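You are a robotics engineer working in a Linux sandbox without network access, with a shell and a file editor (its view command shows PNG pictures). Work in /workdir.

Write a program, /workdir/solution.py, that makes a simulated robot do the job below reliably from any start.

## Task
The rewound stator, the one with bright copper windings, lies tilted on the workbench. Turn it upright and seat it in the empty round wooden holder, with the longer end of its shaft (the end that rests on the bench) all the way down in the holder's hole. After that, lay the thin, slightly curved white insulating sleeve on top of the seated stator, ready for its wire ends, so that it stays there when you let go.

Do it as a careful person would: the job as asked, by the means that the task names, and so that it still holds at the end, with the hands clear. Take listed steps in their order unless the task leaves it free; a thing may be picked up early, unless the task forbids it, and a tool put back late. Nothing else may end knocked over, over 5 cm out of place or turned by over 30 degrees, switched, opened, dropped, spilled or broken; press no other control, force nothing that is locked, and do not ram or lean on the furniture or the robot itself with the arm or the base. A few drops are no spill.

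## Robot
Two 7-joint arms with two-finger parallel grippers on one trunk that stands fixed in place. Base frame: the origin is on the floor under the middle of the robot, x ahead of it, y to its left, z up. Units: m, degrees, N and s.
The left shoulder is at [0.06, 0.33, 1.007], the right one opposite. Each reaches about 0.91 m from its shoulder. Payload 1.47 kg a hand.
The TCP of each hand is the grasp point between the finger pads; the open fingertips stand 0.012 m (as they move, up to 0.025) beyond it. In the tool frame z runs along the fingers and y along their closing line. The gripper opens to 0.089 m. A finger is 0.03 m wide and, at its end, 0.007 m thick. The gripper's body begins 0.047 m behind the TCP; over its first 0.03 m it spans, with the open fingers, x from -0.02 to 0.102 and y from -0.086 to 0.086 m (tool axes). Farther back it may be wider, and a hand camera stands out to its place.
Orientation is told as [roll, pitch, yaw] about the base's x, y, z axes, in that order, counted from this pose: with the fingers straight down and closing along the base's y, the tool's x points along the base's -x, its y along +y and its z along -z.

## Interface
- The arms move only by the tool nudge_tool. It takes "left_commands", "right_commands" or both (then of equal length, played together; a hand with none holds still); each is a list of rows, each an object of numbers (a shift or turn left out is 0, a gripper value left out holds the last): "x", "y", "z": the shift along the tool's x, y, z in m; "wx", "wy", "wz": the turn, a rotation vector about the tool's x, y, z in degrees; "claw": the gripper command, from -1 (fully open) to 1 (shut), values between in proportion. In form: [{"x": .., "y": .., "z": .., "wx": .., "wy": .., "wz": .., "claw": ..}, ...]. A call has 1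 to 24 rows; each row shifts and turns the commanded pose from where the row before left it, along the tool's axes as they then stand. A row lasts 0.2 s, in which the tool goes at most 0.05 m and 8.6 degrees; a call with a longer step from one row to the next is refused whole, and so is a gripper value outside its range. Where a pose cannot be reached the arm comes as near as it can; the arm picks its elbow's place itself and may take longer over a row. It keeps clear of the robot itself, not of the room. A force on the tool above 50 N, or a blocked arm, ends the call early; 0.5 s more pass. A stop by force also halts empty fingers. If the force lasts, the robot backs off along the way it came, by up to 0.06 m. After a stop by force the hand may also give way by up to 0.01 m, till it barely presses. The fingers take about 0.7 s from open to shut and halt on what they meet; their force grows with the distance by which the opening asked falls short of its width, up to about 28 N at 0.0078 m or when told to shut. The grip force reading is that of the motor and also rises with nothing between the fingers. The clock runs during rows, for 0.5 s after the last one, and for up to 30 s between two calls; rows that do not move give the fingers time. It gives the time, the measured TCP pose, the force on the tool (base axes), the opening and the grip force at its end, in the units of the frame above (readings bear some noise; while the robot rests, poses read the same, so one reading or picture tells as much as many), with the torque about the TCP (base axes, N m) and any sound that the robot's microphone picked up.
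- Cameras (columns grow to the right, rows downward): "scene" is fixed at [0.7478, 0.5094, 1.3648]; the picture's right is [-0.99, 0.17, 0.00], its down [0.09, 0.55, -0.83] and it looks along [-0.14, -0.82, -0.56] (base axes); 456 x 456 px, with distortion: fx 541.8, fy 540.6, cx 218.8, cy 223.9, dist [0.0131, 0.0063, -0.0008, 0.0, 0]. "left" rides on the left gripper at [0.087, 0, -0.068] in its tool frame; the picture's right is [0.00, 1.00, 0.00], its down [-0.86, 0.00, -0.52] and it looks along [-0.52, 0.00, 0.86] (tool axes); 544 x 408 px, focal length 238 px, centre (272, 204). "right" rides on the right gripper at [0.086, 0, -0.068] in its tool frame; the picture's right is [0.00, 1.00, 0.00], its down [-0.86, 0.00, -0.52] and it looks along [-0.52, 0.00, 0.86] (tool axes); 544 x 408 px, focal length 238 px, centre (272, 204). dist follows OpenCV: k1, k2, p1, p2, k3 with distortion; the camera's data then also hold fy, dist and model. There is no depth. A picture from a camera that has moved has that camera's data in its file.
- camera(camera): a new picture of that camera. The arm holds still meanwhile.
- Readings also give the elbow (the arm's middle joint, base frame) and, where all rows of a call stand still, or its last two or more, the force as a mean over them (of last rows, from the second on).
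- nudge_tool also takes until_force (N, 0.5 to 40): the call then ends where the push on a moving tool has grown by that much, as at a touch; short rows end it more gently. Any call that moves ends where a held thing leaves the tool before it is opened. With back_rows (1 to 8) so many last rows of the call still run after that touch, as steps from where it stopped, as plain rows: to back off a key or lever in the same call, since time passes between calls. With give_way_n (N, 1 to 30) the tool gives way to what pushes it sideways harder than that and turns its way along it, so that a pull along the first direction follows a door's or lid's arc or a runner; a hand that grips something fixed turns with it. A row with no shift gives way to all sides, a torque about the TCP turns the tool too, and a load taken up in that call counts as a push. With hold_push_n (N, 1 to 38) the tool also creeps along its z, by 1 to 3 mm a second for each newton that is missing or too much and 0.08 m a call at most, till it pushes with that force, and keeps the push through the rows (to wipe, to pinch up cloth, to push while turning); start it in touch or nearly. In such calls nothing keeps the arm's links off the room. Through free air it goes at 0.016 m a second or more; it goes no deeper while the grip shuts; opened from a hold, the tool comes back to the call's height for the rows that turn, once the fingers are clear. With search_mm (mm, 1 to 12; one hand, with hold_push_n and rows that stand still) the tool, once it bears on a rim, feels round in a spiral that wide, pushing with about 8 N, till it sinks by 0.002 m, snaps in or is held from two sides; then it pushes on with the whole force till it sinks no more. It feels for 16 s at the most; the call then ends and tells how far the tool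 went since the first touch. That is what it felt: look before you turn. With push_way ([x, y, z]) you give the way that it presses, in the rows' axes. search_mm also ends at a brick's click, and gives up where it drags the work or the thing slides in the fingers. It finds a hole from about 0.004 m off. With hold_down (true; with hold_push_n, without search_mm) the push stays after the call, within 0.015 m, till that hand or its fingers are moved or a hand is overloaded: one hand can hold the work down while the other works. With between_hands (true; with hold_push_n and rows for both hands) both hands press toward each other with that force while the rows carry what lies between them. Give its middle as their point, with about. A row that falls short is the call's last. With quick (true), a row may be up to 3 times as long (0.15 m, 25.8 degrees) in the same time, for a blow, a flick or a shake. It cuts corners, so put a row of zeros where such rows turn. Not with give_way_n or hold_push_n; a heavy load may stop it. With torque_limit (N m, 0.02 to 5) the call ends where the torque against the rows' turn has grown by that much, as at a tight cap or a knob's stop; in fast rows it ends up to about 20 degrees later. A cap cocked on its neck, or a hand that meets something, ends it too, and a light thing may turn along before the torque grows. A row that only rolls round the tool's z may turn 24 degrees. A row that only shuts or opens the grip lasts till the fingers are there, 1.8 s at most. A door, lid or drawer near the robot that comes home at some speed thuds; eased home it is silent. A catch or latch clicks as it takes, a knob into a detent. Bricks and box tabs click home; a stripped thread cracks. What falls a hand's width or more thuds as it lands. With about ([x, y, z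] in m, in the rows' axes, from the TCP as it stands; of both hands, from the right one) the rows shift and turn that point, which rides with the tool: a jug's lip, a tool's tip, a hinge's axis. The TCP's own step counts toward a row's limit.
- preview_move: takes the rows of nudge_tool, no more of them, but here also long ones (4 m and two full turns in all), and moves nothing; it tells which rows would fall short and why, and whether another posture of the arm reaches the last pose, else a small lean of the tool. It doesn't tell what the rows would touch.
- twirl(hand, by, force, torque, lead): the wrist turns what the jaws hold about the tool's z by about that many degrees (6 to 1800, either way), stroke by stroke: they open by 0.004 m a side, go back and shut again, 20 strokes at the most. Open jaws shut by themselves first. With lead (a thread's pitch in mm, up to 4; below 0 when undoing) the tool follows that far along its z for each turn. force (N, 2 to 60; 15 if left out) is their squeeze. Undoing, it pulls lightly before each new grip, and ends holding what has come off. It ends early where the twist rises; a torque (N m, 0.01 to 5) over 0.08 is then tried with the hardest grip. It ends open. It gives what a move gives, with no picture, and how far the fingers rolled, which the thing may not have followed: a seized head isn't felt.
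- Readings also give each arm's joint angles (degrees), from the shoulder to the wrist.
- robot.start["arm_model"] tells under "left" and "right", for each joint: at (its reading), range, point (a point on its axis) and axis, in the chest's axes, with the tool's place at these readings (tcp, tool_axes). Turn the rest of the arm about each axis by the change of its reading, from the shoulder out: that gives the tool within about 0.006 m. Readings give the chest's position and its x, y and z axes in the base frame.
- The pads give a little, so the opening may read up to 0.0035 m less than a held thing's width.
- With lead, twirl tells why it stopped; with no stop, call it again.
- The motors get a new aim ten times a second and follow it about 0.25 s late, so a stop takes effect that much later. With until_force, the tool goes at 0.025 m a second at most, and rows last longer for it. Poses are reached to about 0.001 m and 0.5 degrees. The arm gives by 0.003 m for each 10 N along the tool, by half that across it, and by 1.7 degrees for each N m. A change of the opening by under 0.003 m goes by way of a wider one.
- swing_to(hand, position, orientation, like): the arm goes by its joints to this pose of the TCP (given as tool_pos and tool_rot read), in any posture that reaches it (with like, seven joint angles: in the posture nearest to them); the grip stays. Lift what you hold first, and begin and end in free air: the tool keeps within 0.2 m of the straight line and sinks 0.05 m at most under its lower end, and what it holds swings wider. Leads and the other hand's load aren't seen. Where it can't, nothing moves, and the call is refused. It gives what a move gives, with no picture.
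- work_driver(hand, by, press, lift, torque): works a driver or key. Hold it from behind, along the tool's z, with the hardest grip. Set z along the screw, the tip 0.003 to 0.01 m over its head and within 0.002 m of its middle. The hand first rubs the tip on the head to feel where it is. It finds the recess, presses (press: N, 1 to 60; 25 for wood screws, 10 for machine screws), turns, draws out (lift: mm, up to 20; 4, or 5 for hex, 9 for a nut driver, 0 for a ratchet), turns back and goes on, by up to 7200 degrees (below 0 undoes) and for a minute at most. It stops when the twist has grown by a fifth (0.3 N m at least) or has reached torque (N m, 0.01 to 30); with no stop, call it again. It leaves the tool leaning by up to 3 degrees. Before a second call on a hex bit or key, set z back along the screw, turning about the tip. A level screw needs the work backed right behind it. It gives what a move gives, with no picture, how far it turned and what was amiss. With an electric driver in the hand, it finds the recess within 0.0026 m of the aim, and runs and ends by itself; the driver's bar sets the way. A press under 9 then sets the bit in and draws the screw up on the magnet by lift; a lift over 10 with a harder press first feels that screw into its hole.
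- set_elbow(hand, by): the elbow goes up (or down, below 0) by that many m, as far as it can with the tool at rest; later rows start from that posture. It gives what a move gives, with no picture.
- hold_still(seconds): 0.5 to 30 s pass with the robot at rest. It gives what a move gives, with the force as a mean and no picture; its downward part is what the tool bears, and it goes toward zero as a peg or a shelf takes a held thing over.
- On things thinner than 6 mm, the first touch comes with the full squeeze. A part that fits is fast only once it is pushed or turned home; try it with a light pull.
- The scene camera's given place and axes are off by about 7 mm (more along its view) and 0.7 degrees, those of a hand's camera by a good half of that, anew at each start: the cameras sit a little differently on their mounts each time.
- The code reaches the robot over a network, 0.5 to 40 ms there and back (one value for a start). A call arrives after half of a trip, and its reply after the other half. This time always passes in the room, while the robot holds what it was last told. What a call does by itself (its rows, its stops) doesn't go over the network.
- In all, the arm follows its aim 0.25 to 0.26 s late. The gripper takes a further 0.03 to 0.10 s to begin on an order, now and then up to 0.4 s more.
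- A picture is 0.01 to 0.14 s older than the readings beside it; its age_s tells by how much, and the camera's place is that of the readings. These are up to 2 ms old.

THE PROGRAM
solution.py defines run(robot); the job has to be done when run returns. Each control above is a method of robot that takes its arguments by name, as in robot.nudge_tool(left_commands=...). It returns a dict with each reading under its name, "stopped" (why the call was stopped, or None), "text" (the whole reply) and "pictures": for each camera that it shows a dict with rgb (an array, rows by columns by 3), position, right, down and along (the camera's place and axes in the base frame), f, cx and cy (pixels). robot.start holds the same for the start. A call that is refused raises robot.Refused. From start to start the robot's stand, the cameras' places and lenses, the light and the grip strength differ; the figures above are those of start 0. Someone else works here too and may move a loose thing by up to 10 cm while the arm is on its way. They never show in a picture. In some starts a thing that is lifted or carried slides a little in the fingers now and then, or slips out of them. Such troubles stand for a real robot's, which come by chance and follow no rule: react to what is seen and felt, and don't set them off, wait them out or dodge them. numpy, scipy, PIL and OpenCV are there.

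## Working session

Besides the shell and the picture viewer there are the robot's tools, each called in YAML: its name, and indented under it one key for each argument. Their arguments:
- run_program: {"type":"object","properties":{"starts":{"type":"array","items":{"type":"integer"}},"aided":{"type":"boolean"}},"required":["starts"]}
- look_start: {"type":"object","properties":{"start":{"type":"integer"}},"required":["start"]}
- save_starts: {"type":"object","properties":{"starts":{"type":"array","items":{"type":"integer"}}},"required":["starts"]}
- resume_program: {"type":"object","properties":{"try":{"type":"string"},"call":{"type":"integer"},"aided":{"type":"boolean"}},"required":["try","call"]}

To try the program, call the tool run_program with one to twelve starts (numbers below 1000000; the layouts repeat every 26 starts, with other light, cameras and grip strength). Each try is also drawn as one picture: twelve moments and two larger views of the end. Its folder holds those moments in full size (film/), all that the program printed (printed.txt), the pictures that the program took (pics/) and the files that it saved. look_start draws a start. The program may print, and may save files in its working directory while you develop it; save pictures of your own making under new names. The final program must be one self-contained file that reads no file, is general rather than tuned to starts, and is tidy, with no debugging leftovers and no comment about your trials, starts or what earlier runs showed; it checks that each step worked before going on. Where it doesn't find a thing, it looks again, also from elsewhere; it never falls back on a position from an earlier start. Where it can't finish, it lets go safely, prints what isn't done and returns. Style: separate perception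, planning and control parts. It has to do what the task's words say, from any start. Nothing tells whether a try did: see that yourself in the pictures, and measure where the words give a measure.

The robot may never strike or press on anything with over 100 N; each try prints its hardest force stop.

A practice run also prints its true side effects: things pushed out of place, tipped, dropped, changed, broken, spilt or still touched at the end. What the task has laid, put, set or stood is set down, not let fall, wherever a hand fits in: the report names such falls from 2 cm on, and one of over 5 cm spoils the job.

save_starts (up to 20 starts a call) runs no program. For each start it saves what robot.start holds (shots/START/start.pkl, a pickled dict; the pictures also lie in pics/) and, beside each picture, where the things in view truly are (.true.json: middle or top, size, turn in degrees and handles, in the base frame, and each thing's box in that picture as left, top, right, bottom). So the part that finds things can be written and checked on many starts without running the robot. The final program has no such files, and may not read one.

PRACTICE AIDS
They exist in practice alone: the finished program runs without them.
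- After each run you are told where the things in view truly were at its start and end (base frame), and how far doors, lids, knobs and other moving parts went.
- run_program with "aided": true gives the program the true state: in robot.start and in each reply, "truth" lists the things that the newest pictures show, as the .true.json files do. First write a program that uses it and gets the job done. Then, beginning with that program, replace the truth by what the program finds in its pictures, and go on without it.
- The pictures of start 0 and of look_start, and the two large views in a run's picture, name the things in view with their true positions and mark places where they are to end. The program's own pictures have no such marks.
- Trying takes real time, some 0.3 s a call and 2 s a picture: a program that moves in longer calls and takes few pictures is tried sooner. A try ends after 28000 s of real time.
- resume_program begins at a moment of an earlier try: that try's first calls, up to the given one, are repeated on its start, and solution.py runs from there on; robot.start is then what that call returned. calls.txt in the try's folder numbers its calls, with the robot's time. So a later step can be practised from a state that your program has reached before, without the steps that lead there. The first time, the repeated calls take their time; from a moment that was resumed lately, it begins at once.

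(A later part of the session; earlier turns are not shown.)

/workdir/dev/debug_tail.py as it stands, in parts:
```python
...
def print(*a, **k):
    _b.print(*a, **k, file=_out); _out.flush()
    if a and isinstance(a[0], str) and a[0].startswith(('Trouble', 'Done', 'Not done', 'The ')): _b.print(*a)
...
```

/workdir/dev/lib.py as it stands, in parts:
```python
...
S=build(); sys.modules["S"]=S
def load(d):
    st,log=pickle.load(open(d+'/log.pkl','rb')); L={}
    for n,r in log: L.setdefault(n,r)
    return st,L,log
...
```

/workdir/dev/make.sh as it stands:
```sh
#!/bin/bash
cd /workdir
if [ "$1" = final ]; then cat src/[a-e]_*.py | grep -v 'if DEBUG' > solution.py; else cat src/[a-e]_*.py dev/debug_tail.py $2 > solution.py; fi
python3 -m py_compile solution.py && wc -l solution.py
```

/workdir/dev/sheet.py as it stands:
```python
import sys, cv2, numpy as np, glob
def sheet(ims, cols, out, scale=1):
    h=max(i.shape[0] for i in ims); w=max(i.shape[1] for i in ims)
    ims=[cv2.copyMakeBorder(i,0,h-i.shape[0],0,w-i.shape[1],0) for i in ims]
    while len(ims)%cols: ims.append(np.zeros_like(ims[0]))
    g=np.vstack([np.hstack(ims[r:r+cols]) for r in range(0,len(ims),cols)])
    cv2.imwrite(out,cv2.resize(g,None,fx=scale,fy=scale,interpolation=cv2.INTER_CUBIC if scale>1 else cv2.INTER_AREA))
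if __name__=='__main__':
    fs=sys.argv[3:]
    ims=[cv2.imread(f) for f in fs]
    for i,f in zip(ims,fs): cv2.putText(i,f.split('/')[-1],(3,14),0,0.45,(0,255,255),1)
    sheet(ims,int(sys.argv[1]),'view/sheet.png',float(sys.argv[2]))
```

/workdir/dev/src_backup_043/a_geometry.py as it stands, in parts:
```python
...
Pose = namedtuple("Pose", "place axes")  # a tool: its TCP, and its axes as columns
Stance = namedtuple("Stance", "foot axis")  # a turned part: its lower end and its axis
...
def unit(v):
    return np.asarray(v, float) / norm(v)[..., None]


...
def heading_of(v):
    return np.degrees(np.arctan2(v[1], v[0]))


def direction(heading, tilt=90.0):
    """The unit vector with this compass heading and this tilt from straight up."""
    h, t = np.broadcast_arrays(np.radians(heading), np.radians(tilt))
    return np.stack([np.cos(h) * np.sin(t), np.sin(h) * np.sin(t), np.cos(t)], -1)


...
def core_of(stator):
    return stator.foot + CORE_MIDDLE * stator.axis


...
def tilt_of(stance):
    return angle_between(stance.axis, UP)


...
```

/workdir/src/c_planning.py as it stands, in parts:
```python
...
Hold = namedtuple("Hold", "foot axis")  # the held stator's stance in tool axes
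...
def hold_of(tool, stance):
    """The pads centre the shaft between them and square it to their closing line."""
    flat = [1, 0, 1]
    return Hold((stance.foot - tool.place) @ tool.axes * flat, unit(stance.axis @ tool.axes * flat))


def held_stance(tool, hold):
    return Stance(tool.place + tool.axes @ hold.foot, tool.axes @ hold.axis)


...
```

run_program:
  starts: [0,1,2,3,4,5]
  aided: true

```text
start 0: the program ran to its end; ended at 367 s after 215 calls; force stops 0; side effects: none; picture: runs/048_start0/film.png
truly, at the start (base frame, m): rewound stator middle [0.768, -0.284, 0.799], turned 98.0 degrees; right stator holder hole top [0.775, -0.16, 0.766], turned -90.0 degrees; curved glass sleeve middle [0.739, -0.051, 0.762]; slot paper middle [0.762, 0.101, 0.76], turned -2.0 degrees; paper press lever middle [0.806, 0.1, 0.813], turned to -0.0 degrees (shut 0.0, open 31.0); slot paper middle [0.791, 0.008, 0.76], turned -122.0 degrees; taped mixer shell middle [0.78, 0.251, 0.805], turned -90.0 degrees; slot paper middle [0.822, 0.044, 0.76], turned -102.0 degrees; slot paper press middle [0.841, 0.107, 0.793], turned -90.0 degrees; slot paper middle [0.826, 0.039, 0.761], turned -102.0 degrees; red wire stripper middle [0.809, 0.17, 0.765], turned -142.0 degrees; wooden stator holder middle [0.775, -0.16, 0.785], turned -90.0 degrees; red wire stripper handle middle [0.83, 0.159, 0.764], turned to 0.0 degrees (shut 10.0, open -14.0)
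truly, at the end (base frame, m): rewound stator middle [0.775, -0.16, 0.827], turned 112.0 degrees; right stator holder hole top [0.775, -0.16, 0.766], turned -90.0 degrees; curved glass sleeve middle [0.771, -0.186, 0.856]; right stator wire end middle [0.744, -0.144, 0.859]; green screwdriver middle [0.789, -0.428, 0.768], turned 43.0 degrees; combination pliers middle [0.788, -0.475, 0.768], turned -98.0 degrees
truly, parts that move: paper press lever turns from 0 (shut) to 31 (open) degrees: -0 at the start, -0 to -0 on the way, -0 at the end; red wire stripper handle turns from 10 (shut) to -14 (open) degrees: 0 at the start, 0 to 0 on the way, 0 at the end; cream motor shaft turns from 0 (shut) to 360 (open) degrees: -0 at the start, -0 to -0 on the way, -0 at the end; grey motor shaft turns from 0 (shut) to 360 (open) degrees: 0.1 at the start, 0.1 to 0.1 on the way, 0.1 at the end; fan stand spindle turns from 0 (shut) to 360 (open) degrees: -0 at the start, -0 to -0 on the way, -0 at the end; combination pliers handle turns from -1 (shut) to 28 (open) degrees: -0 at the start, -0 to -0 on the way, -0 at the end; speed switch stem turns from 0 (shut) to 135 (open) degrees: 0 at the start, 0 to 0 on the way, 0 at the end
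The belief of stator is shifted by [55.0, -51.0, 0.0]
Trouble: the stator is not where it was.
The belief of holder late is shifted by [16.0, 62.0, 0.0]
The belief of sleeve is shifted by [-88.0, -29.0, 0.0]
The belief of seated is shifted by [-24.0, 44.0, 0.0]
Done: the stator is seated and the sleeve lies on top of it.

start 1: the program ran to its end; ended at 486 s after 280 calls; force stops 0; side effects: none; picture: runs/048_start1/film.png
truly, at the start (base frame, m): rewound stator middle [0.768, -0.234, 0.799], turned 98.0 degrees; right stator holder hole top [0.775, -0.11, 0.766], turned -90.0 degrees; curved glass sleeve middle [0.739, -0.001, 0.762]; slot paper middle [0.762, 0.151, 0.76], turned -2.0 degrees; paper press lever middle [0.806, 0.15, 0.813], turned to -0.0 degrees (shut 0.0, open 31.0); slot paper middle [0.791, 0.058, 0.76], turned -122.0 degrees
truly, at the end (base frame, m): rewound stator middle [0.777, -0.109, 0.827], turned 116.0 degrees; right stator holder hole top [0.776, -0.11, 0.766], turned -90.0 degrees; curved glass sleeve middle [0.774, -0.134, 0.856]; taped mixer shell middle [0.78, 0.301, 0.805], turned -90.0 degrees; green screwdriver middle [0.789, -0.378, 0.768], turned 43.0 degrees; combination pliers middle [0.788, -0.425, 0.768], turned -98.0 degrees; combination pliers handle middle [0.801, -0.451, 0.768], turned to -0.0 degrees (shut -1.0, open 28.0)
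truly, parts that move: paper press lever turns from 0 (shut) to 31 (open) degrees: -0 at the start, -0 to -0 on the way, -0 at the end; combination pliers handle turns from -1 (shut) to 28 (open) degrees: -0 at the start, -0 to -0 on the way, -0 at the end; red wire stripper handle turns from 10 (shut) to -14 (open) degrees: 0 at the start, 0 to 0 on the way, 0 at the end; grey motor shaft turns from 0 (shut) to 360 (open) degrees: 0.1 at the start, 0.1 to 0.1 on the way, 0.1 at the end; fan stand spindle turns from 0 (shut) to 360 (open) degrees: -0 at the start, -0 to -0 on the way, -0 at the end; speed switch stem turns from 0 (shut) to 135 (open) degrees: 0 at the start, 0 to 0 on the way, 0 at the end
The belief of stator is shifted by [33.0, -89.0, 0.0]
Trouble: the stator is not where it was.
The belief of holder late is shifted by [-32.0, -15.0, 0.0]
The belief of sleeve is shifted by [-62.0, 54.0, 0.0]
Trouble: the sleeve is not where it was.
The belief of seated is shifted by [50.0, -46.0, 0.0]
Trouble: the top of the stator is not where it was.
Done: the stator is seated and the sleeve lies on top of it.

start 2: the program ran to its end; ended at 559 s after 349 calls; force stops 0; side effects: none; picture: runs/048_start2/film.png
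truly, at the start (base frame, m): rewound stator middle [0.718, -0.234, 0.799], turned 98.0 degrees; right stator holder hole top [0.725, -0.11, 0.766], turned -90.0 degrees; curved glass sleeve middle [0.689, -0.001, 0.762]; paper press lever middle [0.756, 0.15, 0.813], turned to -0.0 degrees (shut 0.0, open 31.0); slot paper middle [0.712, 0.151, 0.76], turned -2.0 degrees; green screwdriver middle [0.739, -0.378, 0.768], turned 43.0 degrees; slot paper middle [0.741, 0.058, 0.76], turned -122.0 degrees; combination pliers middle [0.738, -0.425, 0.768], turned -98.0 degrees; wooden stator holder middle [0.725, -0.11, 0.785], turned -90.0 degrees; slot paper middle [0.772, 0.094, 0.76], turned -102.0 degrees; slot paper middle [0.776, 0.089, 0.761], turned -102.0 degrees; slot paper press middle [0.791, 0.157, 0.793], turned -90.0 degrees; taped mixer shell middle [0.73, 0.301, 0.805], turned -90.0 degrees; combination pliers handle middle [0.751, -0.451, 0.768], turned to -0.0 degrees (shut -1.0, open 28.0); steel screw middle [0.784, -0.026, 0.762], turned 154.0 degrees; small rubber foot middle [0.791, -0.021, 0.764], turned -90.0 degrees
truly, at the end (base frame, m): rewound stator middle [0.724, -0.11, 0.827], turned 116.0 degrees; right stator holder hole top [0.725, -0.11, 0.766], turned -90.0 degrees; curved glass sleeve middle [0.695, -0.104, 0.855]; taped mixer shell middle [0.73, 0.301, 0.805], turned -90.0 degrees; green screwdriver middle [0.739, -0.378, 0.768], turned 43.0 degrees; combination pliers middle [0.738, -0.425, 0.768], turned -98.0 degrees; right stator wire end middle [0.685, -0.081, 0.855]; combination pliers handle middle [0.751, -0.451, 0.768], turned to -0.0 degrees (shut -1.0, open 28.0); paper press lever middle [0.756, 0.15, 0.813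], turned to -0.0 degrees (shut 0.0, open 31.0); red wire stripper middle [0.759, 0.22, 0.765], turned -142.0 degrees; red screwdriver middle [0.822, -0.398, 0.773], turned 55.0 degrees; slot paper middle [0.712, 0.151, 0.76], turned -2.0 degrees
truly, parts that move: paper press lever turns from 0 (shut) to 31 (open) degrees: -0 at the start, -0 to -0 on the way, -0 at the end; combination pliers handle turns from -1 (shut) to 28 (open) degrees: -0 at the start, -0 to -0 on the way, -0 at the end; grey motor shaft turns from 0 (shut) to 360 (open) degrees: 0.1 at the start, 0.1 to 0.1 on the way, 0.1 at the end; red wire stripper handle turns from 10 (shut) to -14 (open) degrees: 0 at the start, 0 to 0 on the way, 0 at the end; fan stand spindle turns from 0 (shut) to 360 (open) degrees: -0 at the start, -0 to -0 on the way, -0 at the end; speed switch stem turns from 0 (shut) to 135 (open) degrees: 0 at the start, 0 to 0 on the way, 0 at the end
The belief of stator is shifted by [-49.0, -33.0, 0.0]
Trouble: the stator is not where it was.
The belief of holder early is shifted by [-63.0, 40.0, 0.0]
Trouble: the holder is not where it was.
Trouble: the stator slipped out of the fingers.
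The belief of sleeve is shifted by [-52.0, 7.0, 0.0]
Trouble: the sleeve is not where it was.
The belief of seated is shifted by [-65.0, 3.0, 0.0]
Done: the stator is seated and the sleeve lies on top of it.

start 3: the program ran to its end; ended at 326 s after 198 calls; force stops 0; side effects: none; picture: runs/048_start3/film.png
truly, at the start (base frame, m): rewound stator middle [0.768, -0.284, 0.799], turned 98.0 degrees; right stator holder hole top [0.775, -0.16, 0.766], turned -90.0 degrees; curved glass sleeve middle [0.739, -0.051, 0.762]
truly, at the end (base frame, m): rewound stator middle [0.775, -0.159, 0.827], turned 111.0 degrees; right stator holder hole top [0.775, -0.159, 0.766], turned -90.0 degrees; curved glass sleeve middle [0.777, -0.18, 0.855]; taped mixer shell middle [0.78, 0.251, 0.805], turned -90.0 degrees; green screwdriver middle [0.789, -0.428, 0.768], turned 43.0 degrees; combination pliers middle [0.788, -0.475, 0.768], turned -98.0 degrees
truly, parts that move: paper press lever turns from 0 (shut) to 31 (open) degrees: -0 at the start, -0 to -0 on the way, -0 at the end; red wire stripper handle turns from 10 (shut) to -14 (open) degrees: 0 at the start, 0 to 0 on the way, 0 at the end; grey motor shaft turns from 0 (shut) to 360 (open) degrees: 0.1 at the start, 0.1 to 0.1 on the way, 0.1 at the end; cream motor shaft turns from 0 (shut) to 360 (open) degrees: -0 at the start, -0 to -0 on the way, -0 at the end; fan stand spindle turns from 0 (shut) to 360 (open) degrees: -0 at the start, -0 to -0 on the way, -0 at the end; green long-nose pliers handle turns from 2 (shut) to -22 (open) degrees: -0 at the start, -0 to -0 on the way, -0 at the end; combination pliers handle turns from -1 (shut) to 28 (open) degrees: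 -0 at the start, -0 to -0 on the way, -0 at the end; speed switch stem turns from 0 (shut) to 135 (open) degrees: 0 at the start, 0 to 0 on the way, 0 at the end
The belief of stator is shifted by [-26.0, -20.0, 0.0]
Trouble: the stator is not where it was.
The belief of holder late is shifted by [-25.0, -27.0, 0.0]
The belief of sleeve is shifted by [-28.0, 67.0, 0.0]
The belief of seated is shifted by [-40.0, 66.0, 0.0]
Done: the stator is seated and the sleeve lies on top of it.

start 4: the program ran to its end; ended at 528 s after 314 calls; force stops 0; side effects: none; picture: runs/048_start4/film.png
truly, at the start (base frame, m): rewound stator middle [0.768, -0.234, 0.799], turned 98.0 degrees; right stator holder hole top [0.775, -0.11, 0.766], turned -90.0 degrees; curved glass sleeve middle [0.739, 0.0, 0.762]
truly, at the end (base frame, m): rewound stator middle [0.776, -0.11, 0.827], turned 115.0 degrees; right stator holder hole top [0.775, -0.11, 0.766], turned -90.0 degrees; curved glass sleeve middle [0.782, -0.13, 0.855]; taped mixer shell middle [0.78, 0.301, 0.805], turned -90.0 degrees; green screwdriver middle [0.789, -0.378, 0.768], turned 43.0 degrees; combination pliers middle [0.788, -0.425, 0.768], turned -98.0 degrees; combination pliers handle middle [0.801, -0.45, 0.768], turned to -0.0 degrees (shut -1.0, open 28.0)
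truly, parts that move: combination pliers handle turns from -1 (shut) to 28 (open) degrees: -0 at the start, -0 to -0 on the way, -0 at the end; paper press lever turns from 0 (shut) to 31 (open) degrees: -0 at the start, -0 to -0 on the way, -0 at the end; red wire stripper handle turns from 10 (shut) to -14 (open) degrees: 0 at the start, 0 to 0 on the way, 0 at the end; grey motor shaft turns from 0 (shut) to 360 (open) degrees: 0.1 at the start, 0.1 to 0.1 on the way, 0.1 at the end; fan stand spindle turns from 0 (shut) to 360 (open) degrees: -0 at the start, -0 to -0 on the way, -0 at the end; speed switch stem turns from 0 (shut) to 135 (open) degrees: 0 at the start, 0 to 0 on the way, 0 at the end; green long-nose pliers handle turns from 2 (shut) to -22 (open) degrees: -0 at the start, -0 to -0 on the way, -0 at the end
The belief of stator is shifted by [-7.0, -57.0, 0.0]
Trouble: the stator is not where it was.
The belief of holder early is shifted by [-23.0, 42.0, 0.0]
Trouble: the holder is not where it was.
The belief of sleeve is shifted by [-83.0, -9.0, 0.0]
The belief of seated is shifted by [-67.0, -64.0, 0.0]
Trouble: the top of the stator is not where it was.
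Done: the stator is seated and the sleeve lies on top of it.

start 5: the program ran to its end; ended at 524 s after 318 calls; force stops 0; side effects: none; picture: runs/048_start5/film.png
truly, at the start (base frame, m): rewound stator middle [0.718, -0.234, 0.799], turned 98.0 degrees; right stator holder hole top [0.725, -0.11, 0.766], turned -90.0 degrees; curved glass sleeve middle [0.689, -0.001, 0.762]
truly, at the end (base frame, m): rewound stator middle [0.724, -0.112, 0.827], turned 112.0 degrees; right stator holder hole top [0.725, -0.111, 0.766], turned -90.0 degrees; curved glass sleeve middle [0.739, -0.141, 0.855]; taped mixer shell middle [0.73, 0.301, 0.805], turned -90.0 degrees; green screwdriver middle [0.739, -0.378, 0.768], turned 43.0 degrees; right stator wire end middle [0.693, -0.096, 0.859]; combination pliers middle [0.738, -0.425, 0.768], turned -98.0 degrees; combination pliers handle middle [0.751, -0.451, 0.768], turned to -0.0 degrees (shut -1.0, open 28.0); paper press lever middle [0.756, 0.15, 0.813], turned to -0.0 degrees (shut 0.0, open 31.0); red screwdriver middle [0.822, -0.398, 0.773], turned 55.0 degrees; red wire stripper middle [0.759, 0.22, 0.765], turned -142.0 degrees; slot paper middle [0.712, 0.151, 0.76], turned -2.0 degrees
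truly, parts that move: combination pliers handle turns from -1 (shut) to 28 (open) degrees: -0 at the start, -0 to -0 on the way, -0 at the end; paper press lever turns from 0 (shut) to 31 (open) degrees: -0 at the start, -0 to -0 on the way, -0 at the end; grey motor shaft turns from 0 (shut) to 360 (open) degrees: 0.1 at the start, 0.1 to 0.1 on the way, 0.1 at the end; red wire stripper handle turns from 10 (shut) to -14 (open) degrees: 0 at the start, 0 to 0 on the way, 0 at the end; cream motor shaft turns from 0 (shut) to 360 (open) degrees: -0 at the start, -0 to -0 on the way, -0 at the end; green long-nose pliers handle turns from 2 (shut) to -22 (open) degrees: -0 at the start, -0 to -0 on the way, -0 at the end; fan stand spindle turns from 0 (shut) to 360 (open) degrees: -0 at the start, -0 to -0 on the way, -0 at the end; speed switch stem turns from 0 (shut) to 135 (open) degrees: 0 at the start, 0 to 0 on the way, 0 at the end
The belief of stator is shifted by [15.0, -75.0, 0.0]
Trouble: the stator is not where it was.
The belief of holder early is shifted by [-82.0, 47.0, 0.0]
Trouble: the holder is not where it was.
The belief of sleeve is shifted by [-52.0, -79.0, 0.0]
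The belief of seated is shifted by [43.0, -32.0, 0.0]
Trouble: the top of the stator is not where it was.
Done: the stator is seated and the sleeve lies on top of it.
```

```bash
cd /workdir; grep -h -o 'seated [0-9.]* [0-9.]* before laying.*' runs/04[3-8]_*/out.txt | cut -c1-100; grep -h -E 'sleeve [0-9.]+ ' runs/048_start[12]/out.txt | grep -o 'sleeve [0-9].*' | cut -c1-200; grep -h -E 'peck|offset' runs/048_*/out.txt | grep -o -E '(peck|offset).*'
```

```text
seated 0.4 0.46 before laying [-0.3, 0.2, 0.0]
seated 0.37 0.45 before laying [-0.5, 1.0, 0.0]
seated 0.38 0.48 before laying [-1.5, 1.4, 0.0]
seated 0.46 0.46 before laying [-1.4, 0.0, 0.0]
seated 0.4 0.46 before laying [0.0, 0.9, 0.0]
seated 0.43 0.45 before laying [-2.2, -2.0, 0.0]
seated 0.38 0.48 before laying [1.0, -1.6, 0.0]
seated 0.47 0.47 before laying [-1.2, 0.7, 0.0]
seated 0.41 0.43 before laying [0.4, -2.2, 0.0]
seated 0.4 0.44 before laying [0.3, 1.5, 0.0]
seated 0.42 0.46 before laying [-1.1, 0.6, 0.0]
seated 0.47 0.45 before laying [-0.1, -2.0, 0.0]
seated 0.39 0.44 before laying [1.0, -1.4, 0.0]
seated 0.43 0.45 before laying [-0.6, 1.5, 0.0]
seated 0.34 0.47 before laying [1.6, -0.3, 0.0]
seated 0.46 0.47 before laying [24.6, -46.0, 0.0]
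seated 0.41 0.44 before laying [-0.1, -0.6, 0.0]
seated 0.24 0.28 before laying None
seated 0.4 0.45 before laying [-1.4, -0.8, 0.0]
seated 0.41 0.53 before laying [66.5, -4.6, 0.0]
seated 0.39 0.47 before laying [-0.3, 0.2, 0.0]
seated 0.4 0.46 before laying [43.2, -64.6, 0.0]
seated 0.37 0.41 before laying [-1.3, -2.4, 0.0]
seated 0.29 0.26 before laying None
seated 0.41 0.43 before laying [0.8, -1.1, 0.0]
seated 0.3 0.4 before laying None
seated 0.42 0.48 before laying [-0.2, 1.6, 0.0]
sleeve 0.16 Trouble: the sleeve is not where it was.
sleeve 0.18 sleeve on top None
sleeve 0.55 sleeve [737.0, -1.8, 764.1] seen [-0.3, 2.1, 0.0] pitch 12 over -0.0 open 0.022 bank 4.0
sleeve 0.18 sleeve on top None
sleeve 0.55 sleeve [737.2, 0.1, 763.5] seen [0.6, 0.5, 0.0] pitch 12 over -0.0 open 0.018 bank 8.0
sleeve 0.68 sleeve on top [-2.4, -25.9, 2.4]
sleeve 0.11 Trouble: the sleeve is not where it was.
sleeve 0.19 sleeve on top None
sleeve 0.57 sleeve [687.0, -1.6, 764.0] seen [1.1, -2.4, 0.0] pitch 0 over -0.0 open 0.018 bank 4.0
sleeve 0.72 sleeve on top [-27.6, 8.6, 3.6]
offset [0.4, -0.3, 0.0]
offset [0.8, -0.5, 0.0]
offset [0.0, -2.3, 0.0]
offset [-0.3, -2.3, 0.0]
offset [0.9, -1.1, 0.0]
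offset None
offset [0.6, -1.4, 0.0]
offset [0.9, -1.7, 0.0]
offset [0.5, -0.4, 0.0]
offset [0.6, -0.3, 0.0]
offset [-0.1, -0.0, 0.0]
offset None
offset [-0.1, -0.8, 0.0]
offset [1.1, 0.9, 0.0]
offset None
offset [1.1, 0.4, 0.0]
```

```bash
cd /workdir; dev/make.sh x dev/x_lean.py
```

```text
1778 solution.py
```

run_program:
  starts: [6,7,8,9,10]
  aided: true

```text
start 6: the program ran to its end; ended at 386 s after 233 calls; force stops 0; side effects: none; picture: runs/049_start6/film.png
truly, at the start (base frame, m): rewound stator middle [0.768, -0.284, 0.799], turned 98.0 degrees; right stator holder hole top [0.775, -0.16, 0.766], turned -90.0 degrees; curved glass sleeve middle [0.739, -0.051, 0.762]
truly, at the end (base frame, m): rewound stator middle [0.776, -0.16, 0.827], turned 94.0 degrees; right stator holder hole top [0.776, -0.161, 0.766], turned -90.0 degrees; curved glass sleeve middle [0.742, -0.159, 0.855]; right stator wire end middle [0.75, -0.127, 0.859]; taped mixer shell middle [0.78, 0.251, 0.805], turned -90.0 degrees; green screwdriver middle [0.789, -0.428, 0.768], turned 43.0 degrees; combination pliers middle [0.788, -0.475, 0.768], turned -98.0 degrees
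truly, parts that move: paper press lever turns from 0 (shut) to 31 (open) degrees: -0 at the start, -0 to -0 on the way, -0 at the end; red wire stripper handle turns from 10 (shut) to -14 (open) degrees: 0 at the start, 0 to 0 on the way, 0 at the end; grey motor shaft turns from 0 (shut) to 360 (open) degrees: 0.1 at the start, 0.1 to 0.1 on the way, 0.1 at the end; cream motor shaft turns from 0 (shut) to 360 (open) degrees: -0 at the start, -0 to -0 on the way, -0 at the end; fan stand spindle turns from 0 (shut) to 360 (open) degrees: -0 at the start, -0 to -0 on the way, -0 at the end; combination pliers handle turns from -1 (shut) to 28 (open) degrees: -0 at the start, -0 to -0 on the way, -0 at the end; speed switch stem turns from 0 (shut) to 135 (open) degrees: 0 at the start, 0 to 0 on the way, 0 at the end; green long-nose pliers handle turns from 2 (shut) to -22 (open) degrees: -0 at the start, -0 to -0 on the way, -0 at the end
Trouble: the stator slipped out of the fingers.
Trouble: laid aside on purpose.
Done: the stator is seated and the sleeve lies on top of it.

start 7: the program ran to its end; ended at 456 s after 294 calls; force stops 0; side effects: stator on the floor; picture: runs/049_start7/film.png
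truly, at the start (base frame, m): rewound stator middle [0.768, -0.234, 0.799], turned 98.0 degrees; right stator holder hole top [0.775, -0.11, 0.766], turned -90.0 degrees; curved glass sleeve middle [0.739, -0.001, 0.762]; slot paper middle [0.762, 0.151, 0.76], turned -2.0 degrees; paper press lever middle [0.806, 0.15, 0.813], turned to -0.0 degrees (shut 0.0, open 31.0); slot paper middle [0.791, 0.058, 0.76], turned -122.0 degrees; taped mixer shell middle [0.78, 0.301, 0.805], turned -90.0 degrees
truly, at the end (base frame, m): rewound stator middle [0.342, -0.28, 0.039], turned -80.0 degrees; right stator holder hole top [0.775, -0.11, 0.766], turned -90.0 degrees; curved glass sleeve middle [0.739, -0.001, 0.762]; taped mixer shell middle [0.78, 0.301, 0.805], turned -90.0 degrees; green screwdriver middle [0.789, -0.378, 0.768], turned 43.0 degrees; combination pliers middle [0.788, -0.425, 0.768], turned -98.0 degrees; combination pliers handle middle [0.801, -0.451, 0.768], turned to -0.0 degrees (shut -1.0, open 28.0)
truly, parts that move: paper press lever turns from 0 (shut) to 31 (open) degrees: -0 at the start, -0 to -0 on the way, -0 at the end; combination pliers handle turns from -1 (shut) to 28 (open) degrees: -0 at the start, -0 to -0 on the way, -0 at the end; red wire stripper handle turns from 10 (shut) to -14 (open) degrees: 0 at the start, 0 to 0 on the way, 0 at the end; grey motor shaft turns from 0 (shut) to 360 (open) degrees: 0.1 at the start, 0.1 to 0.1 on the way, 0.1 at the end; fan stand spindle turns from 0 (shut) to 360 (open) degrees: -0 at the start, -0 to -0 on the way, -0 at the end; speed switch stem turns from 0 (shut) to 135 (open) degrees: 0 at the start, 0 to 0 on the way, 0 at the end; cream motor shaft turns from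 0 (shut) to 360 (open) degrees: -0 at the start, -0 to -0 on the way, -0 at the end
Trouble: the stator slipped out of the fingers.
Trouble: the stator slipped out of the fingers.
Trouble: the stator is nowhere to be seen.
Trouble: the stator is nowhere to be seen.
Not done: the stator is not seated, and the sleeve is not laid on it.

start 8: the program ran to its end; ended at 311 s after 183 calls; force stops 0; side effects: none; picture: runs/049_start8/film.png
truly, at the start (base frame, m): rewound stator middle [0.718, -0.234, 0.799], turned 98.0 degrees; right stator holder hole top [0.725, -0.11, 0.766], turned -90.0 degrees; curved glass sleeve middle [0.689, -0.001, 0.762]; paper press lever middle [0.756, 0.15, 0.813], turned to -0.0 degrees (shut 0.0, open 31.0); slot paper middle [0.712, 0.151, 0.76], turned -2.0 degrees; slot paper middle [0.741, 0.058, 0.76], turned -122.0 degrees; slot paper press middle [0.791, 0.157, 0.793], turned -90.0 degrees; slot paper middle [0.772, 0.094, 0.76], turned -102.0 degrees; taped mixer shell middle [0.73, 0.301, 0.805], turned -90.0 degrees; slot paper middle [0.776, 0.089, 0.761], turned -102.0 degrees; wooden stator holder middle [0.725, -0.11, 0.785], turned -90.0 degrees; red wire stripper middle [0.759, 0.22, 0.765], turned -142.0 degrees; red wire stripper handle middle [0.78, 0.209, 0.764], turned to 0.0 degrees (shut 10.0, open -14.0); steel screw middle [0.784, -0.026, 0.762], turned 154.0 degrees; small rubber foot middle [0.791, -0.021, 0.764], turned -90.0 degrees; steel screw middle [0.784, -0.036, 0.762], turned -172.0 degrees
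truly, at the end (base frame, m): rewound stator middle [0.726, -0.109, 0.827], turned 116.0 degrees; right stator holder hole top [0.726, -0.111, 0.766], turned -90.0 degrees; curved glass sleeve middle [0.715, -0.127, 0.856]; taped mixer shell middle [0.73, 0.301, 0.805], turned -90.0 degrees; green screwdriver middle [0.739, -0.378, 0.768], turned 43.0 degrees; combination pliers middle [0.738, -0.425, 0.768], turned -98.0 degrees; combination pliers handle middle [0.751, -0.451, 0.768], turned to -0.0 degrees (shut -1.0, open 28.0); paper press lever middle [0.756, 0.15, 0.813], turned to -0.0 degrees (shut 0.0, open 31.0); red screwdriver middle [0.822, -0.398, 0.773], turned 55.0 degrees; red wire stripper middle [0.759, 0.22, 0.765], turned -142.0 degrees; slot paper middle [0.712, 0.151, 0.76], turned -2.0 degrees
truly, parts that move: paper press lever turns from 0 (shut) to 31 (open) degrees: -0 at the start, -0 to -0 on the way, -0 at the end; red wire stripper handle turns from 10 (shut) to -14 (open) degrees: 0 at the start, 0 to 0 on the way, 0 at the end; combination pliers handle turns from -1 (shut) to 28 (open) degrees: -0 at the start, -0 to -0 on the way, -0 at the end; grey motor shaft turns from 0 (shut) to 360 (open) degrees: 0.1 at the start, 0.1 to 0.1 on the way, 0.1 at the end; fan stand spindle turns from 0 (shut) to 360 (open) degrees: -0 at the start, -0 to -0 on the way, -0 at the end; speed switch stem turns from 0 (shut) to 135 (open) degrees: 0 at the start, 0 to 0 on the way, 0 at the end
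Trouble: laid aside on purpose.
Done: the stator is seated and the sleeve lies on top of it.

start 9: the program ran to its end; ended at 323 s after 193 calls; force stops 0; side effects: none; picture: runs/049_start9/film.png
truly, at the start (base frame, m): rewound stator middle [0.768, -0.284, 0.799], turned 98.0 degrees; right stator holder hole top [0.775, -0.16, 0.766], turned -90.0 degrees; curved glass sleeve middle [0.739, -0.051, 0.762]
truly, at the end (base frame, m): rewound stator middle [0.775, -0.16, 0.827], turned 93.0 degrees; right stator holder hole top [0.775, -0.16, 0.766], turned -90.0 degrees; curved glass sleeve middle [0.748, -0.187, 0.855]; right stator wire end middle [0.757, -0.14, 0.865]; taped mixer shell middle [0.78, 0.251, 0.805], turned -90.0 degrees; green screwdriver middle [0.789, -0.428, 0.768], turned 43.0 degrees; combination pliers middle [0.788, -0.475, 0.768], turned -98.0 degrees
truly, parts that move: paper press lever turns from 0 (shut) to 31 (open) degrees: -0 at the start, -0 to -0 on the way, -0 at the end; red wire stripper handle turns from 10 (shut) to -14 (open) degrees: 0 at the start, 0 to 0 on the way, 0 at the end; grey motor shaft turns from 0 (shut) to 360 (open) degrees: 0.1 at the start, 0.1 to 0.1 on the way, 0.1 at the end; cream motor shaft turns from 0 (shut) to 360 (open) degrees: -0 at the start, -0 to -0 on the way, -0 at the end; fan stand spindle turns from 0 (shut) to 360 (open) degrees: -0 at the start, -0 to -0 on the way, -0 at the end; combination pliers handle turns from -1 (shut) to 28 (open) degrees: -0 at the start, -0 to -0 on the way, -0 at the end; speed switch stem turns from 0 (shut) to 135 (open) degrees: 0 at the start, 0 to 0 on the way, 0 at the end; green long-nose pliers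 handle turns from 2 (shut) to -22 (open) degrees: -0 at the start, -0 to -0 on the way, -0 at the end
Trouble: laid aside on purpose.
Done: the stator is seated and the sleeve lies on top of it.

start 10: the program ran to its end; ended at 328 s after 188 calls; force stops 0; side effects: none; picture: runs/049_start10/film.png
truly, at the start (base frame, m): rewound stator middle [0.768, -0.234, 0.799], turned 98.0 degrees; right stator holder hole top [0.775, -0.11, 0.766], turned -90.0 degrees; curved glass sleeve middle [0.739, -0.001, 0.762]; paper press lever middle [0.806, 0.15, 0.813], turned to -0.0 degrees (shut 0.0, open 31.0); slot paper middle [0.762, 0.151, 0.76], turned -2.0 degrees; slot paper middle [0.791, 0.058, 0.76], turned -122.0 degrees; taped mixer shell middle [0.78, 0.301, 0.805], turned -90.0 degrees; slot paper middle [0.822, 0.094, 0.76], turned -102.0 degrees; slot paper press middle [0.841, 0.157, 0.793], turned -90.0 degrees; slot paper middle [0.826, 0.089, 0.761], turned -102.0 degrees; wooden stator holder middle [0.775, -0.11, 0.785], turned -90.0 degrees
truly, at the end (base frame, m): rewound stator middle [0.777, -0.11, 0.827], turned 115.0 degrees; right stator holder hole top [0.775, -0.11, 0.766], turned -90.0 degrees; curved glass sleeve middle [0.751, -0.132, 0.855]; taped mixer shell middle [0.78, 0.301, 0.805], turned -90.0 degrees; green screwdriver middle [0.789, -0.378, 0.768], turned 43.0 degrees; right stator wire end middle [0.745, -0.096, 0.859]; combination pliers middle [0.788, -0.425, 0.768], turned -98.0 degrees; combination pliers handle middle [0.801, -0.451, 0.768], turned to -0.0 degrees (shut -1.0, open 28.0)
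truly, parts that move: paper press lever turns from 0 (shut) to 31 (open) degrees: -0 at the start, -0 to -0 on the way, -0 at the end; combination pliers handle turns from -1 (shut) to 28 (open) degrees: -0 at the start, -0 to -0 on the way, -0 at the end; red wire stripper handle turns from 10 (shut) to -14 (open) degrees: 0 at the start, 0 to 0 on the way, 0 at the end; grey motor shaft turns from 0 (shut) to 360 (open) degrees: 0.1 at the start, 0.1 to 0.1 on the way, 0.1 at the end; green long-nose pliers handle turns from 2 (shut) to -22 (open) degrees: -0 at the start, -0 to -0 on the way, -0 at the end; fan stand spindle turns from 0 (shut) to 360 (open) degrees: -0 at the start, -0 to -0 on the way, -0 at the end; speed switch stem turns from 0 (shut) to 135 (open) degrees: 0 at the start, 0 to 0 on the way, 0 at the end
Trouble: laid aside on purpose.
Done: the stator is seated and the sleeve lies on top of it.
```

```bash
cd /workdir; grep -n -B10 -A1 'slipped' runs/049_start7/out.txt | cut -c1-250; grep -o 'stator \[.*' runs/049_start7/out.txt; grep -n -B6 'slipped' runs/049_start6/out.txt | cut -c1-250; grep -o 'stator \[.*' runs/049_start6/out.txt; ls runs/049_start7/film
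```

```text
48-# 56 96.3 swing r 0 [782, -232, 949] [10, 42, -3, 64, 2, 58, -1] w 0.0889 Fz -0.2 
49-# 57 99.4 nudge r 4 [798, -228, 892] [9, 49, -3, 62, 2, 53, -2] w 0.0889 Fz -1.5 
50-# 58 100.2 nudge r 1 [798, -228, 892] [9, 49, -3, 62, 2, 53, -2] w 0.0889 Fz -0.3 
51-# 59 camera right still 0.72 1.7 # 60 101.5 nudge r 1 [798, -228, 892] [9, 49, -3, 62, 2, 53, -2] w 0.0501 Fz 0.6 
52-# 61 104.6 nudge r 13 [816, -229, 838] [9, 58, -2, 56, 3, 50, -2] w 0.0501 Fz -0.4 
53-# 62 105.5 nudge r 2 [815, -228, 839] [9, 58, -2, 56, 3, 50, -1] w 0.0501 Fz -0.4 
54-# 63 106.6 nudge r 1 [815, -228, 839] [9, 58, -2, 56, 3, 50, -1] w 0.0116 Fz 0.4 
55-# 64 109.5 nudge r 22 [780, -229, 876] [0, 38, 10, 103, 5, -5, -13] w 0.0 Fz 0.1 stopped in row 12 (right hand): the held thing left the tool; the comm
56-# 65 110.7 nudge r 1 [780, -227, 878] [0, 37, 10, 103, 5, -5, -13] w 0.0499 Fz 0.0 
57-# 66 112.2 nudge r 5 [780, -226, 921] [0, 32, 9, 102, 5, 0, -12] w 0.0499 Fz 0.3 
58:Trouble: the stator slipped out of the fingers.
59-# 67 113.1 nudge l 2 [664, 11, 949] [9, 24, 26, 109, 58, -1, 34] w 0.0886 Fz 0.0 
--
100-# 112 177.4 nudge r 4 [787, -229, 889] [9, 46, -2, 68, 2, 50, -3] w 0.0887 Fz -0.9 
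101-# 113 178.3 nudge r 2 [784, -230, 892] [9, 45, -2, 69, 2, 50, -3] w 0.0887 Fz -0.7 
102-# 114 179.0 nudge r 1 [784, -230, 892] [9, 45, -2, 69, 2, 50, -3] w 0.0887 Fz 0.9 
103-# 115 camera right still 0.72 1.4 # 116 180.3 nudge r 1 [784, -230, 892] [9, 45, -2, 69, 2, 50, -3] w 0.0498 Fz 0.6 
104-# 117 183.4 nudge r 13 [797, -227, 839] [9, 52, -2, 65, 2, 47, -2] w 0.0498 Fz 0.7 
105-# 118 184.4 nudge r 2 [800, -227, 838] [9, 53, -2, 64, 2, 46, -2] w 0.0498 Fz 0.0 
106-# 119 185.5 nudge r 1 [800, -227, 838] [9, 53, -2, 64, 2, 46, -3] w 0.0115 Fz 0.6 
107-# 120 188.5 nudge r 22 [773, -231, 879] [-6, 37, 16, 106, 5, -9, -17] w 0.0 Fz -1.3 stopped in row 13 (right hand): the held thing left the tool; the comm heard: thud
108-# 121 189.7 nudge r 1 [773, -230, 880] [-6, 37, 16, 106, 5, -9, -17] w 0.0504 Fz 0.2  heard: thud, thud
109-# 122 191.2 nudge r 5 [772, -231, 925] [-6, 32, 16, 106, 5, -4, -16] w 0.0504 Fz 0.0 
110:Trouble: the stator slipped out of the fingers.
111-# 123 192.1 nudge l 2 [662, 8, 950] [12, 24, 23, 109, 55, 0, 38] w 0.0886 Fz 0.3 
stator [768.9, -233.8, 799.5] 7.9549 55.9 TRUE [0.768, -0.234, 0.799] yaw 98.0 tilt 56 err [0.9 0.2 0.5]
stator [754.7, -234.7, 799.4] 9.2541 55.9 TRUE [0.754, -0.235, 0.799] yaw 100.0 tilt 56 err [0.7 0.3 0.4]
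51-# 59 camera right still 0.72 0.8 # 60 105.4 nudge r 1 [798, -280, 893] [5, 47, -2, 65, 3, 51, -5] w 0.05 Fz -0.1 
52-# 61 108.7 nudge r 13 [813, -278, 840] [4, 55, -1, 60, 3, 49, -6] w 0.05 Fz 0.2 
53-# 62 109.8 nudge r 1 [813, -278, 840] [4, 55, -1, 60, 3, 49, -6] w 0.0116 Fz 0.1 
54-# 63 113.5 nudge r 21 [766, -283, 886] [-25, 41, 32, 112, -1, -21, -24] w 0.0 Fz -0.3 stopped in row 16 (right hand): the held thing left the tool; the comm
55-# 64 114.7 nudge r 1 [767, -281, 887] [-25, 41, 32, 112, -1, -21, -24] w 0.0495 Fz -0.1 
56-# 65 116.2 nudge r 5 [766, -282, 932] [-27, 35, 34, 112, 0, -16, -22] w 0.0495 Fz -0.2 
57:Trouble: the stator slipped out of the fingers.
stator [768.0, -284.1, 800.1] 7.8487 55.9 TRUE [0.768, -0.284, 0.799] yaw 98.0 tilt 56 err [ 0.  -0.1  1.1]
stator [753.4, -283.5, 799.5] 15.0347 55.9 TRUE [0.753, -0.283, 0.799] yaw 103.0 tilt 56 err [ 0.4 -0.5  0.5]
00_0s.png
01_22s.png
02_60s.png
03_87s.png
04_112s.png
05_135s.png
06_170s.png
07_199s.png
08_255s.png
09_306s.png
10_392s.png
11_456s.png
```

View /workdir/runs/049_start7/film.png

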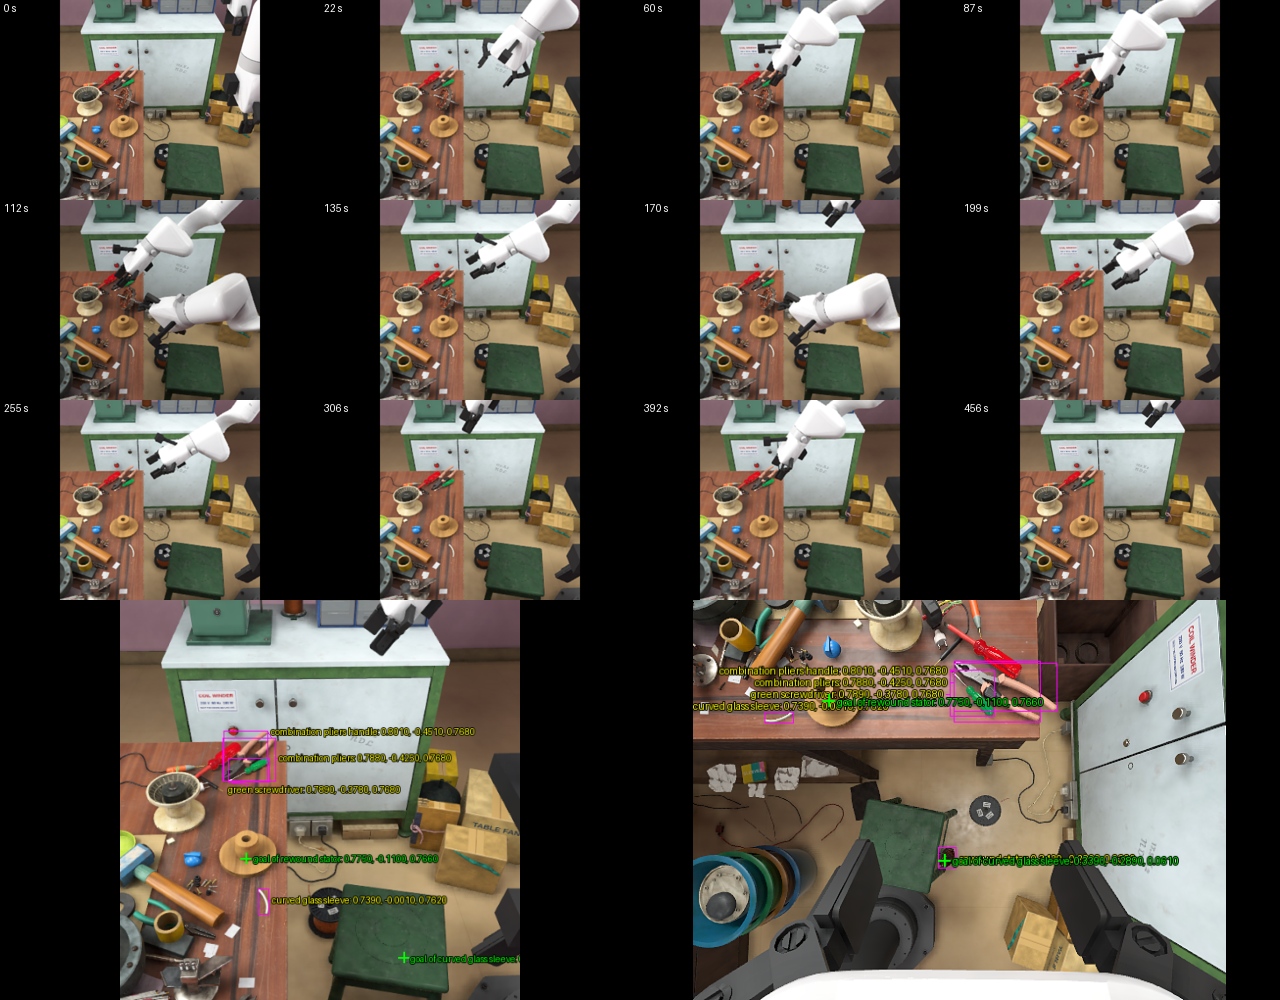

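```bash
cd /workdir; grep -n -A16 '^def uprighting' dev/src_backup_043/c_planning.py;  grep -n -A8 '^def carrying_axis' dev/src_backup_043/c_planning.py; cat > dev/t47.py <<'E'
from lib import *
import re,os
def pose(r):
    axes = S.Rotation.from_euler("xyz", r["right_tool_rot"], degrees=True).as_matrix() @ S.FINGERS_DOWN
    return S.Pose(np.array(r['right_tool_pos']),axes)
for d in sorted(glob.glob('runs/0[1-9]*_start*')):
    if not os.path.exists(d+'/out.txt') or not os.path.exists(d+'/log.pkl'): continue
    txt=open(d+'/out.txt').read()
    if 'stator slipped' not in txt: continue
    try: st,log=pickle.load(open(d+'/log.pkl','rb'))
    except Exception as e: continue
    lines=txt.split('\n'); nums=[int(x) for x in re.findall(r'# (\d+) (?!\w+ REFUSED)',txt)]; idx={n:i for i,n in enumerate(nums)}
    H=re.search(r'holder (\[[^]]*\]) level',txt); H=np.array(eval(H.group(1)))/1000 if H else None
    if H is None: continue
    stator=hold=None; pending=None
    for l in lines:
        m=re.search(r'stator (\[[^]]*\]) (-?[\d.]+) ([\d.]+)',l)
        if m:
            a=S.direction(float(m.group(2)),float(m.group(3))); stator=S.Stance(np.array(eval(m.group(1)))/1000-0.061*a,a); hold=None
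            if pending: print(pending[0],'-> core',((S.core_of(stator)-H)*1000)[:2].round(),'moved',((S.core_of(stator)-pending[1])*1000)[:2].round(),'head %4d tilt %3d'%(float(m.group(2)),float(m.group(3))),'tipx %d'%((stator.foot-H)[0]*1000+75)); pending=None
        m=re.search(r'hold (\[[^]]*\]) (\[[^]]*\]) tip',l)
        if m: hold=S.Hold(np.array(eval(m.group(1)))/1000,S.unit(eval(m.group(2))))
        m=re.search(r'# (\d+) [\d.]+ nudge r (\d+) .* w ([\d.]+) Fz',l)
        if m and stator:
            w=float(m.group(3)); t=pose(log[idx[int(m.group(1))]][2])
            if hold is None and 0.009<w<0.014: hold=S.hold_of(t,stator)
            elif hold is not None and w<0.004 and int(m.group(2))>1 and not pending:
                s=S.held_stance(t,hold); hold=None; stator=None
                pending=('%-13s core %s tipz %3d head %4d tilt %2d'%(d[5:],((S.core_of(s)-H)*1000)[:2].round(),(s.foot-H)[2]*1000,S.heading_of(s.axis),S.tilt_of(s)),S.core_of(s))
        if pending and ('nowhere' in l): print(pending[0],'-> LOST'); pending=None
    if pending: print(pending[0],'-> end')
E
OMP_NUM_THREADS=1 python3 dev/t47.py
```

```text
225:def uprighting(stator, axes, heading, holder):
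226-    """The (stance, tool axes) steps that stand the stator up and leave the tool facing a heading.
227-
228-    It is drawn abreast of the holder, within easy reach and away from the bench's edge,
229-    unless the holder's base is in the way of its tip.
230-    """
231-    yaw = wrap(heading + 90 - heading_of(turn_onto(stator.axis, UP) @ -axes[:, 1]))
232-    drift = np.clip(holder.foot[0] - core_of(stator)[0], -0.06, 0.06)
233-    steps = tilting(stator, 0.0, yaw, drift=drift, lift=0.010)
234-    if min(apart(stance.foot, holder.foot) for stance, _ in steps[5:]) < BASE.radius + 0.012:
235-        steps = tilting(stator, 0.0, yaw, rolling=1.0, lift=0.010 + BASE.high)
236-    return [(stance, rotation @ axes) for stance, rotation in steps]
237-
238-
239-def carrying_axis(place, holder):
240-    """The stator's axis on its way: leaning a little, so that it would not topple off the bench."""
241-    return direction(heading_of(X + 0.6 * direction(heading_of(place - holder.foot))), 7.0)
239:def carrying_axis(place, holder):
240-    """The stator's axis on its way: leaning a little, so that it would not topple off the bench."""
241-    return direction(heading_of(X + 0.6 * direction(heading_of(place - holder.foot))), 7.0)
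242-
243-
244-def plan_seating(arm, stator, holder, blocked_ways):
245-    """The best way to take the loose stator by its short end, stand it up and bring it to the holder."""
246-    heading, solid, options = working_heading(arm, holder.foot), STATOR.surface(stator), []
247-    for roll, slant in product(range(-180, 180, 20), SLANTS):
022_start2    core [   4. -121.] tipz   8 head   17 tilt 17 -> core [  20. -122.] moved [15. -1.] head   13 tilt  55 tipx 36
022_start2    core [  13. -110.] tipz  69 head   61 tilt  0 -> core [  13. -123.] moved [  1. -13.] head   -8 tilt   0 tipx 87
032_start0    core [  0. -56.] tipz  69 head -144 tilt  0 -> core [ -24. -118.] moved [-24. -62.] head -137 tilt  55 tipx 95
032_start0    core [ -23. -118.] tipz   6 head  -87 tilt 20 -> core [ -14. -109.] moved [9. 9.] head  -90 tilt  55 tipx 61
032_start0    core [ -16. -109.] tipz   5 head  -64 tilt 25 -> core [ -15. -104.] moved [2. 5.] head  -77 tilt  55 tipx 47
037_start3    core [  -0. -124.] tipz   6 head   16 tilt 16 -> core [  -6. -123.] moved [-6.  1.] head   10 tilt  55 tipx 9
037_start3    core [-40.  70.] tipz   5 head   89 tilt 60 -> end
037_start5    core [   1. -124.] tipz   4 head   12 tilt 29 -> core [  -2. -122.] moved [-4.  2.] head   11 tilt  55 tipx 13
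037_start5    core [-38.  73.] tipz  10 head   88 tilt 55 -> end
038_start9    core [ -4. -76.] tipz  69 head -147 tilt  0 -> LOST
039_start2    core [   1. -123.] tipz   4 head   10 tilt 34 -> core [   3. -123.] moved [2. 0.] head    8 tilt  55 tipx 18
039_start2    core [   5. -155.] tipz  11 head  -12 tilt  8 -> core [  16. -150.] moved [11.  5.] head  -28 tilt  55 tipx 38
039_start2    core [   6. -155.] tipz  14 head    1 tilt  7 -> core [  13. -151.] moved [7. 4.] head   -3 tilt  55 tipx 28
039_start2    core [   7. -151.] tipz   2 head    2 tilt 32 -> core [  11. -154.] moved [ 4. -3.] head   -2 tilt  55 tipx 25
039_start2    core [   4. -158.] tipz   7 head   13 tilt 16 -> core [   0. -158.] moved [-4.  0.] head   -5 tilt  55 tipx 15
039_start9    core [  10. -120.] tipz  -1 head  -24 tilt  8 -> core [  11. -116.] moved [1. 4.] head   22 tilt  55 tipx 29
039_start9    core [   1. -121.] tipz  10 head   49 tilt  9 -> core [  29. -120.] moved [28.  2.] head   19 tilt  55 tipx 47
041_start5    core [   1. -126.] tipz   7 head   19 tilt  8 -> core [   6. -120.] moved [5. 7.] head   18 tilt  55 tipx 23
041_start5    core [-34.  78.] tipz  80 head   93 tilt 52 -> LOST
042_start5    core [   1. -125.] tipz   4 head   12 tilt 29 -> core [  -2. -125.] moved [-3. -1.] head   10 tilt  55 tipx 13
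042_start5    core [  -0. -127.] tipz   7 head   21 tilt 12 -> core [   4. -128.] moved [ 4. -1.] head   14 tilt  55 tipx 20
042_start5    core [-38.  74.] tipz  90 head   90 tilt 58 -> LOST
043_start112  core [   1. -124.] tipz   3 head   12 tilt 27 -> core [  -5. -124.] moved [-6.  1.] head   10 tilt  55 tipx 10
043_start112  core [   7. -124.] tipz  69 head  -30 tilt  7 -> core [   3. -125.] moved [-4. -1.] head   -3 tilt   0 tipx 77
043_start112  core [   7. -113.] tipz  69 head  -32 tilt  7 -> core [   8. -128.] moved [  1. -15.] head   13 tilt   0 tipx 82
043_start112  core [-40.  76.] tipz  91 head   90 tilt 57 -> end
043_start115  core [   9. -124.] tipz  70 head  -32 tilt  7 -> core [  25. -142.] moved [ 16. -18.] head  -51 tilt  55 tipx 62
043_start115  core [   8. -129.] tipz  69 head  -29 tilt  6 -> LOST
043_start116  core [   2. -123.] tipz   4 head   10 tilt 29 -> core [  -1. -124.] moved [-3. -0.] head    8 tilt  55 tipx 13
043_start116  core [-33.  73.] tipz  84 head   95 tilt 55 -> end
044_start1    core [  -0. -126.] tipz   7 head   15 tilt 19 -> core [  -7. -124.] moved [-7.  2.] head   11 tilt  55 tipx 8
044_start2    core [   2. -123.] tipz   5 head   12 tilt 29 -> core [   0. -121.] moved [-1.  2.] head   11 tilt  55 tipx 15
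044_start2    core [  17. -136.] tipz  12 head  -42 tilt 16 -> core [  45. -104.] moved [28. 32.] head   18 tilt  55 tipx 62
044_start2    core [  21. -107.] tipz   4 head   20 tilt 29 -> core [  21. -108.] moved [ 0. -1.] head   17 tilt  55 tipx 38
044_start2    core [  6. -68.] tipz  68 head  -44 tilt 16 -> core [   1. -125.] moved [ -6. -57.] head  166 tilt  55 tipx 134
044_start9    core [ 45. -58.] tipz   5 head    2 tilt 23 -> core [ 57. -43.] moved [12. 15.] head   19 tilt  55 tipx 74
045_start2    core [   0. -105.] tipz  68 head  -45 tilt 18 -> core [  -8. -138.] moved [ -8. -33.] head    6 tilt   0 tipx 67
045_start5    core [ 2. -1.] tipz  14 head -162 tilt  0 -> end
048_start2    core [  -9. -136.] tipz   8 head  -32 tilt 12 -> core [  18. -113.] moved [27. 23.] head   17 tilt  55 tipx 35
048_start2    core [-21.  67.] tipz 111 head  111 tilt 69 -> end
049_start6    core [ -14. -124.] tipz   8 head   16 tilt 15 -> core [ -12. -120.] moved [2. 4.] head   15 tilt  55 tipx 5
049_start6    core [-34.  75.] tipz  90 head   96 tilt 57 -> end
049_start7    core [ -11. -122.] tipz   6 head   12 tilt 26 -> core [ -11. -123.] moved [ 0. -1.] head    9 tilt  55 tipx 4
049_start7    core [ -16. -124.] tipz   7 head   14 tilt 24 -> LOST
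```

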